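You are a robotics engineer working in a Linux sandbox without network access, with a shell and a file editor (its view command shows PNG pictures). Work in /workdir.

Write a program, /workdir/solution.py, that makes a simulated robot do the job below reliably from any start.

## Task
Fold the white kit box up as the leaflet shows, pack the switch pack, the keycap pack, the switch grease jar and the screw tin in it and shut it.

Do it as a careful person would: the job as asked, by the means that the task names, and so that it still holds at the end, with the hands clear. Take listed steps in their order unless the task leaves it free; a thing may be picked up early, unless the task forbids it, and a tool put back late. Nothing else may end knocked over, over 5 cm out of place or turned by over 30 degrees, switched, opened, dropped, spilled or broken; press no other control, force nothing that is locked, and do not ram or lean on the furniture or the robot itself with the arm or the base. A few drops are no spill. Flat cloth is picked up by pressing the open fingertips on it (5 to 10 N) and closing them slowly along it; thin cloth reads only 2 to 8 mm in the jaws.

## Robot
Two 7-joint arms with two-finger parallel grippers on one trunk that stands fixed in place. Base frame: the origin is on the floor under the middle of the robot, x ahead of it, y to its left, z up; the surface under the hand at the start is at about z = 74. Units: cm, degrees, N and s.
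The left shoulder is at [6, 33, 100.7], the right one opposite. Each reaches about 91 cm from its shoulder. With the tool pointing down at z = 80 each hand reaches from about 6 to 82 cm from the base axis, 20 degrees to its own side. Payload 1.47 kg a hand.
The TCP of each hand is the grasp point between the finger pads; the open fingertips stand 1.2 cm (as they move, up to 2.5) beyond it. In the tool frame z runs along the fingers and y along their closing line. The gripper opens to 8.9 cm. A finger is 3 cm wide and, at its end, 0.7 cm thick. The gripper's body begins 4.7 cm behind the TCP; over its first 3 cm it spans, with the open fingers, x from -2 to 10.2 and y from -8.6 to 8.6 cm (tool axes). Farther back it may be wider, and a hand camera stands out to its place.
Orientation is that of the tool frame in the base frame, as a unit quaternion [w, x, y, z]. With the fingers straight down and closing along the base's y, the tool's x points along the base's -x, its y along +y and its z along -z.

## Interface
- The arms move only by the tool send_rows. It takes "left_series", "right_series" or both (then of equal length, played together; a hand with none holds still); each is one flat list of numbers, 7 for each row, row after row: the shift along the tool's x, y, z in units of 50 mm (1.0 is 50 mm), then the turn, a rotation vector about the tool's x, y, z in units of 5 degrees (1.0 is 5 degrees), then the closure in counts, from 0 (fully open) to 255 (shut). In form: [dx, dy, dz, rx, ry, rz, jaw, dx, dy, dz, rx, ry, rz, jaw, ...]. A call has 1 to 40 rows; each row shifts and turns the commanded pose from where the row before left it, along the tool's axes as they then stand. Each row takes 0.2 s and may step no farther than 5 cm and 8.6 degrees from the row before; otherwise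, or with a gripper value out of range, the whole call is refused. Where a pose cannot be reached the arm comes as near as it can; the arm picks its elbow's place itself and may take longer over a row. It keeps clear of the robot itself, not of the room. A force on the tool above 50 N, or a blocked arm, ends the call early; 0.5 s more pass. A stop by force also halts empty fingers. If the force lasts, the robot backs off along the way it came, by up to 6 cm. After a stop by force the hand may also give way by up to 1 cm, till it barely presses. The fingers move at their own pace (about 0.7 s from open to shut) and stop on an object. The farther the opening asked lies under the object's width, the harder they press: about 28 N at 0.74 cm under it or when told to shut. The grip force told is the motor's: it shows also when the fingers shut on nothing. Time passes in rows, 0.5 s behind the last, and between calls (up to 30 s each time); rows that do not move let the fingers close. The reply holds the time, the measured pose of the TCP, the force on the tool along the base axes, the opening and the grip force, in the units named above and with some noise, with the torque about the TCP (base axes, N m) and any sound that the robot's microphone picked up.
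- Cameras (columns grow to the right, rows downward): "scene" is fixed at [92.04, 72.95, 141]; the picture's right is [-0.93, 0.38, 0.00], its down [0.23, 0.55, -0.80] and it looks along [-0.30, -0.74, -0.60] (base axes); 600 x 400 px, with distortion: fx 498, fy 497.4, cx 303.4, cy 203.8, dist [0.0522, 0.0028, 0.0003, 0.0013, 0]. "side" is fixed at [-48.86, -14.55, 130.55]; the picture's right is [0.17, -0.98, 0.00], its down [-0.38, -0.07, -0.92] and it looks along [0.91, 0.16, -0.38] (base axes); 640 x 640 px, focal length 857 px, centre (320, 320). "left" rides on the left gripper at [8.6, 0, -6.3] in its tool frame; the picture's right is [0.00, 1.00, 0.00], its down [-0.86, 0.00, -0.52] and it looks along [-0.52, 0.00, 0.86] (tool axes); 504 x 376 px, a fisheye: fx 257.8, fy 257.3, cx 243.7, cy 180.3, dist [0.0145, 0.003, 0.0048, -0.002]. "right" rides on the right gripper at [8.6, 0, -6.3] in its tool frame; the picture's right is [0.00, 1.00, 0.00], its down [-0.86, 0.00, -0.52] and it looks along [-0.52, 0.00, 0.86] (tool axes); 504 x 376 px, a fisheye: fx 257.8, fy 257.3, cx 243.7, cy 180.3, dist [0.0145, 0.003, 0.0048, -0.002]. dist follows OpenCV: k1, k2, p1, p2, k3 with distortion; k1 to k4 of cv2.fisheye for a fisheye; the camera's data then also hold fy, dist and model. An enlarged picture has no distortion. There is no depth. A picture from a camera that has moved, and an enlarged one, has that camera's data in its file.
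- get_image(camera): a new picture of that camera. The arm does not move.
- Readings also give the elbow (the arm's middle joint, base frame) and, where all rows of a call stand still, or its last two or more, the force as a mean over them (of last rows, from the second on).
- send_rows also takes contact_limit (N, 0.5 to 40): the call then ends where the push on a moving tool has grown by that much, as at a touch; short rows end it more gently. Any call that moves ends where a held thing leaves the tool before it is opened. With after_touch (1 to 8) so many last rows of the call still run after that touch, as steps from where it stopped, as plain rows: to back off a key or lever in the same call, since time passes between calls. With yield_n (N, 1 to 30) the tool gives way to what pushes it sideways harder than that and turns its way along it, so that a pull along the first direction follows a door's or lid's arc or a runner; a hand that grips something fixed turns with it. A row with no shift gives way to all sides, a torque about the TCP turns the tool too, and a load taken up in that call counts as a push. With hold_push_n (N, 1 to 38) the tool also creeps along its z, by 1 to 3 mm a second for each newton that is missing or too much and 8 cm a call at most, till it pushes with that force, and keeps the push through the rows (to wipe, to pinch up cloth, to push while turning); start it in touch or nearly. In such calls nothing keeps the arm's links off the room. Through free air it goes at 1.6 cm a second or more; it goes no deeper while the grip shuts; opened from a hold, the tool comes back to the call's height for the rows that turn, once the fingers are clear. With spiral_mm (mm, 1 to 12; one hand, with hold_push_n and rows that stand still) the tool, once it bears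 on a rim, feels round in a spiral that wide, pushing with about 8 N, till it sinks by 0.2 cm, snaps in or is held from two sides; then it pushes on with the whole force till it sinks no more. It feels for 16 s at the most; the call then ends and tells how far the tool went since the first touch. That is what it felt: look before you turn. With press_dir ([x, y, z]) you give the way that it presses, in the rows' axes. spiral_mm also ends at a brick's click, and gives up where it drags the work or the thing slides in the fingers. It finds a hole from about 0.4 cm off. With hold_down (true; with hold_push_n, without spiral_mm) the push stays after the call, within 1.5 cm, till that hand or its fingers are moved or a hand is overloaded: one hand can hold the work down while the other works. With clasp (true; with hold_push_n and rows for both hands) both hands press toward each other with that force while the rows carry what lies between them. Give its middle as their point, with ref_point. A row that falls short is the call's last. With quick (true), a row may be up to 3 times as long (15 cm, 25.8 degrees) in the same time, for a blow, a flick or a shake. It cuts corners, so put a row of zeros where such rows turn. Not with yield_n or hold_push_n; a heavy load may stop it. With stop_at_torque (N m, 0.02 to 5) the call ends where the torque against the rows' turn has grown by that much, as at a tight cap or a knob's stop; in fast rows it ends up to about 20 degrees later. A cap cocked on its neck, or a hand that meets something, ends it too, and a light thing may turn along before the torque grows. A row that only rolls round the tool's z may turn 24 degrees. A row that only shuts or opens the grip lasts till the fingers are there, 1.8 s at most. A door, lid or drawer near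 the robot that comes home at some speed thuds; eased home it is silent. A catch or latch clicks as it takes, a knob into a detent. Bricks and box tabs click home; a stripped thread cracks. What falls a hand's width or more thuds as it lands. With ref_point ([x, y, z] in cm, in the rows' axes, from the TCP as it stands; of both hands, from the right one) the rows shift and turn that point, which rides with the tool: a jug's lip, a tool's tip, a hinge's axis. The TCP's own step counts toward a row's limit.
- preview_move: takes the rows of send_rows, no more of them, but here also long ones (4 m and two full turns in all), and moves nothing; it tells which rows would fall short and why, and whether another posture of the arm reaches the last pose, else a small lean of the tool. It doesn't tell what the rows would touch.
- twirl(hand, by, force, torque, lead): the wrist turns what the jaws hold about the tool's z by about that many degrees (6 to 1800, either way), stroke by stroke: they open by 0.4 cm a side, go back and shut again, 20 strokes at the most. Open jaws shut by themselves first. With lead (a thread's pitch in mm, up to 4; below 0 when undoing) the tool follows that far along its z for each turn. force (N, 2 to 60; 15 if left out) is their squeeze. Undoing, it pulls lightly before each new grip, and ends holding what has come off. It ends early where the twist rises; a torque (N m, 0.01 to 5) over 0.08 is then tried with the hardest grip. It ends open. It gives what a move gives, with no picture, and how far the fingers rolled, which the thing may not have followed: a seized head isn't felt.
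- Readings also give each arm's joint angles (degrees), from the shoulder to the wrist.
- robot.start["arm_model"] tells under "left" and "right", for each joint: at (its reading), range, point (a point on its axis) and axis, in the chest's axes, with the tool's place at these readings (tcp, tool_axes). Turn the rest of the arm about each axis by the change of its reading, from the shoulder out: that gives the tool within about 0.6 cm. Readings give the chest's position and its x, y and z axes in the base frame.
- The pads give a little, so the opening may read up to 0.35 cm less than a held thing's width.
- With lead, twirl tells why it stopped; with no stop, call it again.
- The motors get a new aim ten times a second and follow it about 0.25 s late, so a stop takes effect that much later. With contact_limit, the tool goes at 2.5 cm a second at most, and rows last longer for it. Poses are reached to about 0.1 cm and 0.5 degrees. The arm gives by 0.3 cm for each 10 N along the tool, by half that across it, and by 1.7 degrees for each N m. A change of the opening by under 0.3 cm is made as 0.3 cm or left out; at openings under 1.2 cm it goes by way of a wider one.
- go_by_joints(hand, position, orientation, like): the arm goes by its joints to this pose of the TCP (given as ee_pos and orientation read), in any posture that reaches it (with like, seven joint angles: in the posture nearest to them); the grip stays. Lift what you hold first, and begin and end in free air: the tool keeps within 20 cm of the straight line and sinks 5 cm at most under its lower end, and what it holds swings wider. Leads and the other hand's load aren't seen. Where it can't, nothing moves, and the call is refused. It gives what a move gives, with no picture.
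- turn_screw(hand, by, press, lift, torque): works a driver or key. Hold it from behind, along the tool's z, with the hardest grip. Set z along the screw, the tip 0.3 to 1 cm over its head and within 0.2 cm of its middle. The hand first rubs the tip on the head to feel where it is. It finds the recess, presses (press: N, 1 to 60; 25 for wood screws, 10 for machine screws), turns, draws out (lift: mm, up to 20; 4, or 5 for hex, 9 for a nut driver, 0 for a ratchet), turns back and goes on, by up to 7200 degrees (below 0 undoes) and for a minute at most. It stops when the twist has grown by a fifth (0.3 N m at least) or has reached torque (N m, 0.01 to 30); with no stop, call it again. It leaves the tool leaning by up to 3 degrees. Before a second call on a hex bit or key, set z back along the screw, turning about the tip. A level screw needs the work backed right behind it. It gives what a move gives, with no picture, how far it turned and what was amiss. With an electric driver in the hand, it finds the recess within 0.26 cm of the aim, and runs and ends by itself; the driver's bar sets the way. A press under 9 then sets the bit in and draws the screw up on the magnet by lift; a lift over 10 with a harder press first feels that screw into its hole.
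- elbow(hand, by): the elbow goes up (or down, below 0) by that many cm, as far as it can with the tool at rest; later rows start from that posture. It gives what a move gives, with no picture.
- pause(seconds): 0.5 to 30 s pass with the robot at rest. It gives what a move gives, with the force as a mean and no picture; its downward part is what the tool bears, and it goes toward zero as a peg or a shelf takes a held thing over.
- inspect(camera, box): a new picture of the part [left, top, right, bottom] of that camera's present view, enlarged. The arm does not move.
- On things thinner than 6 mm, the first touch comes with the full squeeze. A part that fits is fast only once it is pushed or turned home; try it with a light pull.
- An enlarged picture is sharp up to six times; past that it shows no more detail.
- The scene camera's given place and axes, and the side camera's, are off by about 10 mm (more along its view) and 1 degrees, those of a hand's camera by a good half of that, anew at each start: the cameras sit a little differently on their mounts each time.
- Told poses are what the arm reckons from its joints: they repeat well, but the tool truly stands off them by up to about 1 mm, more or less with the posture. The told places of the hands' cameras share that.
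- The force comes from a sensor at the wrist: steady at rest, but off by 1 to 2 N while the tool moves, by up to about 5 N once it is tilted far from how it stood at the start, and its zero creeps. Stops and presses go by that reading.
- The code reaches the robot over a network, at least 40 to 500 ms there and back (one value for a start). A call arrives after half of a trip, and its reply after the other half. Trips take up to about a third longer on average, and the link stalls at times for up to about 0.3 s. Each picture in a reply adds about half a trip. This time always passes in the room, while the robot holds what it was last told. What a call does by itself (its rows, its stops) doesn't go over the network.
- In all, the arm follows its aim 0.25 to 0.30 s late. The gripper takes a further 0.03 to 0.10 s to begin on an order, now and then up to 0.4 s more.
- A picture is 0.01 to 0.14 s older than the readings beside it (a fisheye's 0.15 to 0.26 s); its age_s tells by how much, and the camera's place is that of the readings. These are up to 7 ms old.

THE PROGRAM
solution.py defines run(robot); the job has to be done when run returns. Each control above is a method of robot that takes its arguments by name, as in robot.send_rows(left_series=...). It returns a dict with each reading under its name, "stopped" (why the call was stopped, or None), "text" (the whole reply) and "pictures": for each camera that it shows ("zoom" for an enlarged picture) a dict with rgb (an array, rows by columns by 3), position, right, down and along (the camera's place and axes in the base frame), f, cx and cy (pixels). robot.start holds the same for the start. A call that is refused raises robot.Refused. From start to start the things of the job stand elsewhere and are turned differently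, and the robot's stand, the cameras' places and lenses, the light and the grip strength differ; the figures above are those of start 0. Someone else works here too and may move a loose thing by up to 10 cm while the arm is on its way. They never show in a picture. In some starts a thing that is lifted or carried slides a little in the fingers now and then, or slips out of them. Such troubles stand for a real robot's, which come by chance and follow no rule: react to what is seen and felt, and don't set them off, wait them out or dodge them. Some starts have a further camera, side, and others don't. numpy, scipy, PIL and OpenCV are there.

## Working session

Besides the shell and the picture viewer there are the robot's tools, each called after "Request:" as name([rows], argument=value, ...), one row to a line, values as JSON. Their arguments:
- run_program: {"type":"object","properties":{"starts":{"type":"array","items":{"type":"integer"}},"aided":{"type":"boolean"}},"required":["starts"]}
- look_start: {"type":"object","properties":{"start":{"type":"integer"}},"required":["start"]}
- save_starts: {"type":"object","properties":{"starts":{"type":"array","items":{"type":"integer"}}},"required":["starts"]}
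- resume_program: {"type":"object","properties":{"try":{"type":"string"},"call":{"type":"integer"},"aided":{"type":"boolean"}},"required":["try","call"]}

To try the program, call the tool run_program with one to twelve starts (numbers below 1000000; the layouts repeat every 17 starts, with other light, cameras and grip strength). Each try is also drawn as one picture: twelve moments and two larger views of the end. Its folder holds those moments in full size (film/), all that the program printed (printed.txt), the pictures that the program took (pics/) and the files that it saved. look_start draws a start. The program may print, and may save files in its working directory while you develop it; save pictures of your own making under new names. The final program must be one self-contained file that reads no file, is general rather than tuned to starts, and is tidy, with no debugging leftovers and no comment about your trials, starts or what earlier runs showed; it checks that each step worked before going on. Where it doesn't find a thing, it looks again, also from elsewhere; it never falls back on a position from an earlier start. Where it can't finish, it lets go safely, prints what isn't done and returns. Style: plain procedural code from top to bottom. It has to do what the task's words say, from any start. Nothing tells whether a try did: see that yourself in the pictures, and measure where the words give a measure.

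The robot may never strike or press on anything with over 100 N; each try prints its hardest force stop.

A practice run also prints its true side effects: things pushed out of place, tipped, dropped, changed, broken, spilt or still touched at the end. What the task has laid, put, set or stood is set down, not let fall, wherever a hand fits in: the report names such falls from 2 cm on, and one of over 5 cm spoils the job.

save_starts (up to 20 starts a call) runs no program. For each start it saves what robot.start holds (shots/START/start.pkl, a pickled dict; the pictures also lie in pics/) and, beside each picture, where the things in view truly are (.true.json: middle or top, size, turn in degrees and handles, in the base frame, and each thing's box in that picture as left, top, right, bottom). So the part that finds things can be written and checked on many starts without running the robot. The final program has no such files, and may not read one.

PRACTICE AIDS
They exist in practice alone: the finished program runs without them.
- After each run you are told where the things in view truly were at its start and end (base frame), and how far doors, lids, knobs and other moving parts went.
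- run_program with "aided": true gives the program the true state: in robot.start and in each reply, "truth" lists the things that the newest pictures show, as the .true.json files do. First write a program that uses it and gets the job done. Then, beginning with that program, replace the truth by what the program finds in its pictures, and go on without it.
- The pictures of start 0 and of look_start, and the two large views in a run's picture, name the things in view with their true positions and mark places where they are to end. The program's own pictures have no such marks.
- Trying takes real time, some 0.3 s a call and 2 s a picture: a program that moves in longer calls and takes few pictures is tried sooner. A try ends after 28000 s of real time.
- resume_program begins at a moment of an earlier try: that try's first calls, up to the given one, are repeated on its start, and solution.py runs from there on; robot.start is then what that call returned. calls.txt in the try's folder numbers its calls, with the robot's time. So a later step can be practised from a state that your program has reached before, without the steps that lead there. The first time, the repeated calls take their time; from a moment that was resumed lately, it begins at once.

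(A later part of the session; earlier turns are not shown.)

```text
truly, at the start (base frame, cm): white kit box middle [52.7, -7.2, 74.1], turned -139.0 degrees; switch pack middle [65.8, 9.1, 74.9], turned -143.0 degrees; white kit box inside top [52.8, -7.3, 74.3], turned -139.0 degrees; keycap pack middle [67.2, 19.9, 74.8], turned -39.0 degrees; switch grease jar middle [60.6, 12.9, 75.0], turned -80.0 degrees; screw tin middle [54.8, 16.1, 74.8], turned -49.0 degrees; white kit box right lid wing middle [55.1, -27.5, 74.1], turned to 0.0 degrees (shut 90.0, open 0.0); white kit box right back ear middle [48.8, -21.9, 74.1], turned to 0.0 degrees (shut 90.0, open 0.0); white kit box back wall middle [58.3, -13.7, 74.1], turned to -0.0 degrees (shut 90.0, open 0.0); white kit box lid middle [63.6, -19.8, 74.1], turned to -0.0 degrees (shut 90.0, open 0.0); white kit box lid flap middle [68.6, -25.6, 74.1], turned to 0.0 degrees (shut 90.0, open 0.0); white kit box right side middle [43.2, -15.4, 74.1], turned to 0.0 degrees (shut 90.0, open 0.0); white kit box left lid wing middle [72.4, -12.5, 74.1], turned to 0.0 degrees (shut 90.0, open 0.0); white kit box left back ear middle [67.8, -5.5, 74.1], turned to 0.0 degrees (shut 90.0, open 0.0); white kit box right front ear middle [37.5, -8.8, 74.1], turned to -0.0 degrees (shut 90.0, open 0.0); white kit box front wall middle [47.1, -0.7, 74.1], turned to -0.0 degrees (shut 90.0, open 0.0)
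truly, at the end (base frame, cm): white kit box middle [37.5, -4.9, 74.1], turned -126.0 degrees; switch pack middle [40.8, -0.8, 75.2], turned 144.0 degrees; white kit box inside top [37.6, -5.0, 74.3], turned -126.0 degrees; keycap pack middle [38.7, -4.9, 75.1], turned -36.0 degrees; switch grease jar middle [33.1, -8.2, 75.3], turned -87.0 degrees; screw tin middle [36.2, -10.6, 75.1], turned -61.0 degrees; white kit box lid middle [38.1, -5.4, 79.0], turned to 91.9 degrees (shut 90.0, open 0.0); white kit box wall top middle [32.7, -1.5, 79.0], turned to 81.6 degrees (shut 90.0, open 0.0); white kit box lid flap middle [33.4, -2.0, 77.1], turned to 87.6 degrees (shut 90.0, open 0.0); white kit box inner wall middle [33.1, -1.8, 76.7], turned to 97.4 degrees (shut 90.0, open 0.0); white kit box front wall middle [32.5, -1.3, 76.6], turned to 89.5 degrees (shut 90.0, open 0.0); white kit box back wall middle [42.6, -8.6, 76.6], turned to 87.3 degrees (shut 90.0, open 0.0); white kit box right lid wing middle [32.2, -13.1, 77.3], turned to 87.7 degrees (shut 90.0, open 0.0); white kit box left lid wing middle [43.5, 2.7, 77.3], turned to 88.7 degrees (shut 90.0, open 0.0); white kit box right front ear middle [28.5, -7.4, 76.6], turned to 89.6 degrees (shut 90.0, open 0.0); white kit box left front ear middle [37.0, 4.4, 76.6], turned to 89.6 degrees (shut 90.0, open 0.0)
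truly, parts that move: white kit box right lid wing turns from 90 (shut) to 0 (open) degrees: 0 at the start, 0 to 140 on the way, 87.7 at the end; white kit box right back ear turns from 90 (shut) to 0 (open) degrees: 0 at the start, -6.8 to 171.3 on the way, 89.4 at the end; white kit box back wall turns from 90 (shut) to 0 (open) degrees: -0 at the start, -0.1 to 87.3 on the way, 87.3 at the end; white kit box lid turns from 90 (shut) to 0 (open) degrees: -0 at the start, -0.3 to 92.9 on the way, 91.9 at the end; white kit box lid flap turns from 90 (shut) to 0 (open) degrees: 0 at the start, 0 to 124.2 on the way, 87.6 at the end; white kit box right side turns from 90 (shut) to 0 (open) degrees: 0 at the start, 0 to 137.8 on the way, 89.5 at the end; white kit box left lid wing turns from 90 (shut) to 0 (open) degrees: 0 at the start, 0 to 151 on the way, 88.7 at the end; white kit box left back ear turns from 90 (shut) to 0 (open) degrees: 0 at the start, -8.8 to 168.1 on the way, 89.4 at the end
The box is folded, packed and shut.

start 709: the program ran to its end; ended at 1044 s after 539 calls; force stops 0; side effects: none; picture: runs/079_start709/film.png
truly, at the start (base frame, cm): white kit box middle [45.2, -9.0, 74.1], turned -112.0 degrees; switch pack middle [75.8, 23.5, 74.9], turned 83.0 degrees; white kit box inside top [45.3, -9.1, 74.3], turned -112.0 degrees; keycap pack middle [70.3, 5.0, 74.8], turned 160.0 degrees; switch grease jar middle [66.5, 11.8, 75.0], turned -86.0 degrees; screw tin middle [58.0, 10.2, 74.8], turned -146.0 degrees; white kit box right side middle [40.4, -20.7, 74.1], turned to 0.0 degrees (shut 90.0, open 0.0); white kit box right back ear middle [48.3, -23.8, 74.1], turned to 0.0 degrees (shut 90.0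, open 0.0); white kit box back wall middle [53.1, -12.2, 74.1], turned to -0.0 degrees (shut 90.0, open 0.0); white kit box right front ear middle [32.3, -17.4, 74.1], turned to -0.0 degrees (shut 90.0, open 0.0); white kit box front wall middle [37.2, -5.8, 74.1], turned to -0.0 degrees (shut 90.0, open 0.0); white kit box wall top middle [34.7, -4.8, 74.1], turned to -0.0 degrees (shut 90.0, open 0.0); white kit box right lid wing middle [56.5, -26.0, 74.1], turned to 0.0 degrees (shut 90.0, open 0.0); white kit box inner wall middle [32.2, -3.8, 74.1], turned to -0.0 degrees (shut 90.0, open 0.0); white kit box lid middle [60.6, -15.3, 74.1], turned to -0.0 degrees (shut 90.0, open 0.0); white kit box left front ear middle [41.8, 5.9, 74.1], turned to -0.0 degrees (shut 90.0, open 0.0)
truly, at the end (base frame, cm): white kit box middle [40.6, -6.6, 74.1], turned -130.0 degrees; switch pack middle [44.3, -2.5, 75.2], turned 141.0 degrees; white kit box inside top [40.7, -6.7, 74.3], turned -130.0 degrees; keycap pack middle [41.9, -6.5, 75.1], turned -39.0 degrees; switch grease jar middle [36.1, -9.3, 75.3], turned -91.0 degrees; screw tin middle [39.3, -12.3, 75.1], turned -153.0 degrees; white kit box lid middle [41.2, -7.1, 79.0], turned to 92.3 degrees (shut 90.0, open 0.0); white kit box wall top middle [36.1, -2.9, 79.0], turned to 81.1 degrees (shut 90.0, open 0.0); white kit box lid flap middle [36.7, -3.4, 77.1], turned to 87.3 degrees (shut 90.0, open 0.0); white kit box inner wall middle [36.4, -3.1, 76.7], turned to 97.9 degrees (shut 90.0, open 0.0); white kit box back wall middle [45.5, -10.6, 76.6], turned to 87.3 degrees (shut 90.0, open 0.0); white kit box front wall middle [35.8, -2.7, 76.6], turned to 89.5 degrees (shut 90.0, open 0.0); white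 kit box left lid wing middle [47.1, 0.6, 77.2], turned to 88.9 degrees (shut 90.0, open 0.0); white kit box right lid wing middle [34.7, -14.4, 77.2], turned to 87.7 degrees (shut 90.0, open 0.0); white kit box left back ear middle [49.9, -4.6, 76.6], turned to 89.4 degrees (shut 90.0, open 0.0); white kit box left front ear middle [40.7, 2.7, 76.6], turned to 89.6 degrees (shut 90.0, open 0.0)
truly, parts that move: white kit box right side turns from 90 (shut) to 0 (open) degrees: 0 at the start, 0 to 139.1 on the way, 89.5 at the end; white kit box right back ear turns from 90 (shut) to 0 (open) degrees: 0 at the start, -9.4 to 168.2 on the way, 88.7 at the end; white kit box back wall turns from 90 (shut) to 0 (open) degrees: -0 at the start, -0.4 to 87.3 on the way, 87.3 at the end; white kit box right front ear turns from 90 (shut) to 0 (open) degrees: -0 at the start, -9.4 to 128.7 on the way, 89.6 at the end; white kit box front wall turns from 90 (shut) to 0 (open) degrees: -0 at the start, -0.1 to 92.3 on the way, 89.5 at the end; white kit box wall top turns from 90 (shut) to 0 (open) degrees: -0 at the start, -0.7 to 97.9 on the way, 81.1 at the end; white kit box right lid wing turns from 90 (shut) to 0 (open) degrees: 0 at the start, 0 to 145.5 on the way, 87.7 at the end; white kit box inner wall turns from 90 (shut) to 0 (open) degrees: -0 at the start, -0.3 to 108.9 on the way, 97.9 at the end
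The box is folded, packed and shut.

start 710: the program ran to its end; ended at 1112 s after 516 calls; force stops 0; side effects: none; picture: runs/079_start710/film.png
truly, at the start (base frame, cm): white kit box middle [43.1, -17.9, 74.1], turned -80.0 degrees; switch pack middle [36.7, 7.1, 74.9], turned 129.0 degrees; white kit box inside top [43.3, -17.9, 74.3], turned -80.0 degrees; keycap pack middle [46.4, 5.8, 74.8], turned -97.0 degrees; switch grease jar middle [53.8, 22.8, 75.0], turned 82.0 degrees; screw tin middle [53.0, 5.3, 74.8], turned 20.0 degrees; kit box leaflet middle [68.5, 20.9, 87.3], turned -89.0 degrees; white kit box front wall middle [34.6, -19.5, 74.1], turned to -0.0 degrees (shut 90.0, open 0.0); white kit box left front ear middle [32.2, -7.1, 74.1], turned to -0.0 degrees (shut 90.0, open 0.0); white kit box wall top middle [32.0, -19.9, 74.1], turned to -0.0 degrees (shut 90.0, open 0.0); white kit box left side middle [40.8, -5.5, 74.1], turned to 0.0 degrees (shut 90.0, open 0.0); white kit box inner wall middle [29.3, -20.4, 74.1], turned to -0.0 degrees (shut 90.0, open 0.0); white kit box back wall middle [51.5, -16.3, 74.1], turned to -0.0 degrees (shut 90.0, open 0.0); white kit box left back ear middle [49.2, -4.0, 74.1], turned to 0.0 degrees (shut 90.0, open 0.0); white kit box right front ear middle [36.8, -31.8, 74.1], turned to -0.0 degrees (shut 90.0, open 0.0); white kit box right side middle [45.4, -30.3, 74.1], turned to 0.0 degrees (shut 90.0, open 0.0)
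truly, at the end (base frame, cm): white kit box middle [39.3, -15.4, 74.1], turned -124.0 degrees; switch pack middle [42.5, -11.1, 75.2], turned 145.0 degrees; white kit box inside top [39.4, -15.5, 74.3], turned -124.0 degrees; keycap pack middle [40.5, -15.3, 75.1], turned -34.0 degrees; switch grease jar middle [34.8, -18.4, 75.3], turned 81.0 degrees; screw tin middle [38.3, -20.9, 75.1], turned 70.0 degrees; white kit box lid middle [39.9, -15.8, 79.0], turned to 91.9 degrees (shut 90.0, open 0.0); white kit box wall top middle [34.5, -12.1, 79.0], turned to 82.1 degrees (shut 90.0, open 0.0); white kit box lid flap middle [35.1, -12.5, 77.1], turned to 87.6 degrees (shut 90.0, open 0.0); white kit box inner wall middle [34.8, -12.3, 76.7], turned to 96.9 degrees (shut 90.0, open 0.0); white kit box front wall middle [34.2, -11.9, 76.6], turned to 89.4 degrees (shut 90.0, open 0.0); white kit box back wall middle [44.5, -18.9, 76.6], turned to 87.3 degrees (shut 90.0, open 0.0); white kit box right lid wing middle [34.1, -23.7, 77.3], turned to 87.7 degrees (shut 90.0, open 0.0); white kit box left lid wing middle [45.1, -7.6, 77.3], turned to 88.7 degrees (shut 90.0, open 0.0); white kit box right front ear middle [30.4, -18.1, 76.6], turned to 89.6 degrees (shut 90.0, open 0.0); white kit box left front ear middle [38.5, -6.1, 76.6], turned to 89.6 degrees (shut 90.0, open 0.0)
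truly, parts that move: white kit box front wall turns from 90 (shut) to 0 (open) degrees: -0 at the start, -0 to 93.2 on the way, 89.4 at the end; white kit box left front ear turns from 90 (shut) to 0 (open) degrees: -0 at the start, -9.4 to 129.7 on the way, 89.6 at the end; white kit box wall top turns from 90 (shut) to 0 (open) degrees: -0 at the start, -0 to 98.2 on the way, 82.1 at the end; white kit box left side turns from 90 (shut) to 0 (open) degrees: 0 at the start, 0 to 139.1 on the way, 89.5 at the end; white kit box inner wall turns from 90 (shut) to 0 (open) degrees: -0 at the start, -0 to 109.3 on the way, 96.9 at the end; white kit box back wall turns from 90 (shut) to 0 (open) degrees: -0 at the start, -0.4 to 87.3 on the way, 87.3 at the end; white kit box left back ear turns from 90 (shut) to 0 (open) degrees: 0 at the start, -9.4 to 170.6 on the way, 89.4 at the end; white kit box right front ear turns from 90 (shut) to 0 (open) degrees: -0 at the start, -7.1 to 127.9 on the way, 89.6 at the end
The box is folded, packed and shut.

start 711: the program ran to its end; ended at 1304 s after 569 calls; force stops 0; side effects: none; picture: runs/079_start711/film.png
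truly, at the start (base frame, cm): white kit box middle [57.4, -11.5, 74.1], turned -135.0 degrees; switch pack middle [72.0, 15.6, 74.9], turned -156.0 degrees; white kit box inside top [57.5, -11.6, 74.3], turned -135.0 degrees; keycap pack middle [82.7, 13.5, 74.8], turned -166.0 degrees; switch grease jar middle [71.7, 5.4, 75.0], turned -75.0 degrees; screw tin middle [76.3, 22.5, 74.8], turned -79.0 degrees; white kit box right front ear middle [42.3, -14.2, 74.1], turned to -0.0 degrees (shut 90.0, open 0.0); white kit box right side middle [48.5, -20.4, 74.1], turned to 0.0 degrees (shut 90.0, open 0.0); white kit box front wall middle [51.3, -5.4, 74.1], turned to -0.0 degrees (shut 90.0, open 0.0); white kit box wall top middle [49.3, -3.5, 74.1], turned to -0.0 degrees (shut 90.0, open 0.0); white kit box right back ear middle [54.5, -26.4, 74.1], turned to 0.0 degrees (shut 90.0, open 0.0); white kit box inner wall middle [47.4, -1.6, 74.1], turned to -0.0 degrees (shut 90.0, open 0.0); white kit box back wall middle [63.4, -17.6, 74.1], turned to -0.0 degrees (shut 90.0, open 0.0); white kit box left front ear middle [60.0, 3.6, 74.1], turned to -0.0 degrees (shut 90.0, open 0.0); white kit box right lid wing middle [61.2, -31.5, 74.1], turned to 0.0 degrees (shut 90.0, open 0.0); white kit box lid middle [69.1, -23.2, 74.1], turned to -0.0 degrees (shut 90.0, open 0.0)
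truly, at the end (base frame, cm): white kit box middle [44.5, -10.4, 74.1], turned -130.0 degrees; switch pack middle [48.3, -6.6, 75.2], turned 141.0 degrees; white kit box inside top [44.7, -10.5, 74.3], turned -130.0 degrees; keycap pack middle [45.6, -10.5, 75.1], turned -40.0 degrees; switch grease jar middle [40.0, -13.3, 75.3], turned -69.0 degrees; screw tin middle [42.9, -16.0, 75.1], turned -74.0 degrees; white kit box lid middle [45.1, -10.9, 79.1], turned to 91.0 degrees (shut 90.0, open 0.0); white kit box wall top middle [40.0, -6.7, 79.0], turned to 81.5 degrees (shut 90.0, open 0.0); white kit box lid flap middle [40.7, -7.2, 77.3], turned to 88.4 degrees (shut 90.0, open 0.0); white kit box inner wall middle [40.3, -6.9, 76.7], turned to 97.5 degrees (shut 90.0, open 0.0); white kit box front wall middle [39.8, -6.4, 76.6], turned to 89.5 degrees (shut 90.0, open 0.0); white kit box back wall middle [49.4, -14.4, 76.6], turned to 87.2 degrees (shut 90.0, open 0.0); white kit box right lid wing middle [38.6, -18.2, 77.4], turned to 87.7 degrees (shut 90.0, open 0.0); white kit box left lid wing middle [51.1, -3.2, 77.4], turned to 89.0 degrees (shut 90.0, open 0.0); white kit box right front ear middle [35.4, -12.2, 76.6], turned to 89.6 degrees (shut 90.0, open 0.0); white kit box left front ear middle [44.7, -1.1, 76.6], turned to 89.6 degrees (shut 90.0, open 0.0)
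truly, parts that move: white kit box right front ear turns from 90 (shut) to 0 (open) degrees: -0 at the start, -10 to 129.8 on the way, 89.6 at the end; white kit box right side turns from 90 (shut) to 0 (open) degrees: 0 at the start, 0 to 139.3 on the way, 89.5 at the end; white kit box front wall turns from 90 (shut) to 0 (open) degrees: -0 at the start, -0 to 92.9 on the way, 89.5 at the end; white kit box wall top turns from 90 (shut) to 0 (open) degrees: -0 at the start, -0.5 to 98 on the way, 81.5 at the end; white kit box right back ear turns from 90 (shut) to 0 (open) degrees: 0 at the start, -10 to 170.9 on the way, 91.4 at the end; white kit box inner wall turns from 90 (shut) to 0 (open) degrees: -0 at the start, -0.6 to 108.6 on the way, 97.5 at the end; white kit box back wall turns from 90 (shut) to 0 (open) degrees: -0 at the start, -0.2 to 87.2 on the way, 87.2 at the end; white kit box left front ear turns from 90 (shut) to 0 (open) degrees: -0 at the start, -9.9 to 130.4 on the way, 89.6 at the end
The box is folded, packed and shut.
```

View /workdir/runs/079_start707/film.png

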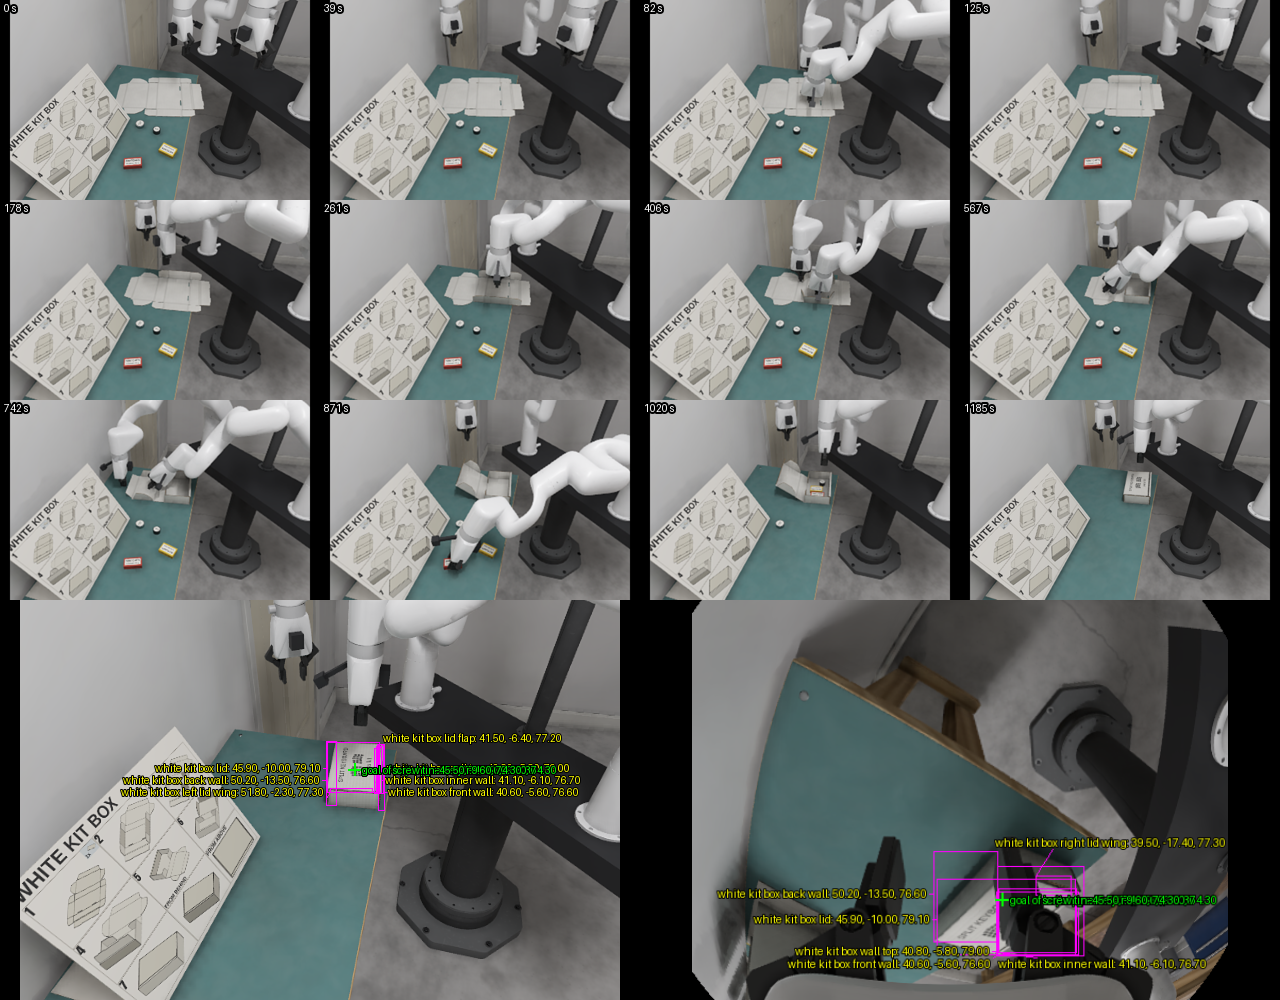

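View /workdir/runs/079_start710/film.png

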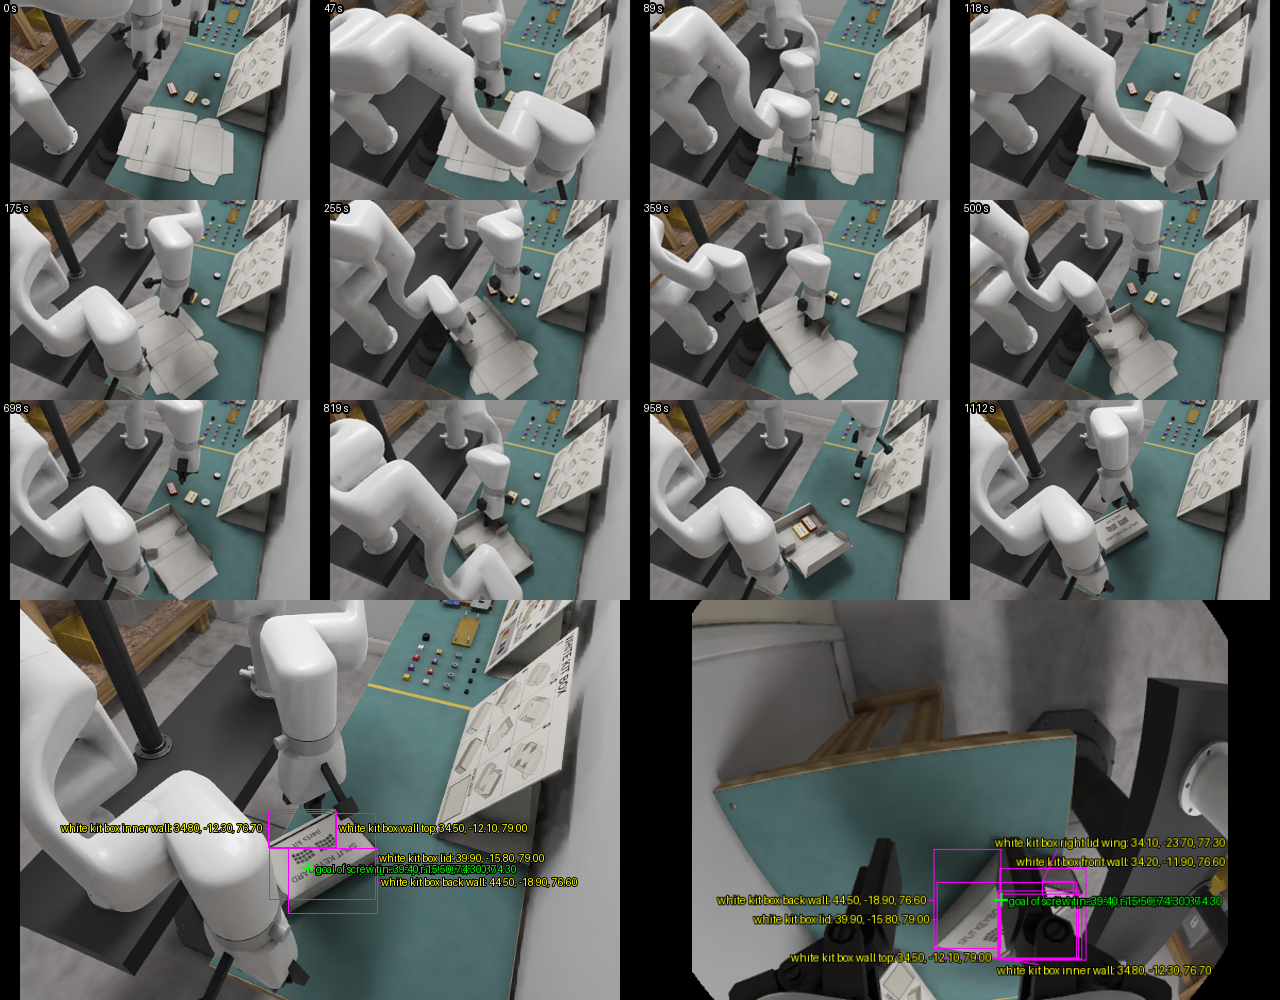

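```bash
cd /workdir && for d in runs/079_*; do echo "== $d"; cat $d/printed.txt; done; ls runs/079_start707; ls runs/079_start707/film
```

```text
== runs/079_start700
The box is folded, packed and shut.
== runs/079_start701
The box is folded, packed and shut.
== runs/079_start702
The box is folded, packed and shut.
== runs/079_start703
The box is folded, packed and shut.
== runs/079_start704
The box is folded, packed and shut.
== runs/079_start705
The box is folded, packed and shut.
== runs/079_start706
The box is folded, packed and shut.
== runs/079_start707
What the left hand held slipped out of its fingers.
The box is folded, packed and shut.
== runs/079_start708
The box is folded, packed and shut.
== runs/079_start709
The box is folded, packed and shut.
== runs/079_start710
The box is folded, packed and shut.
== runs/079_start711
The box is folded, packed and shut.
calls.txt
film
film.png
pics
printed.txt
solution.py
00_0s.png
01_39s.png
02_82s.png
03_125s.png
04_178s.png
05_261s.png
06_406s.png
07_567s.png
08_742s.png
09_871s.png
10_1020s.png
11_1185s.png
```

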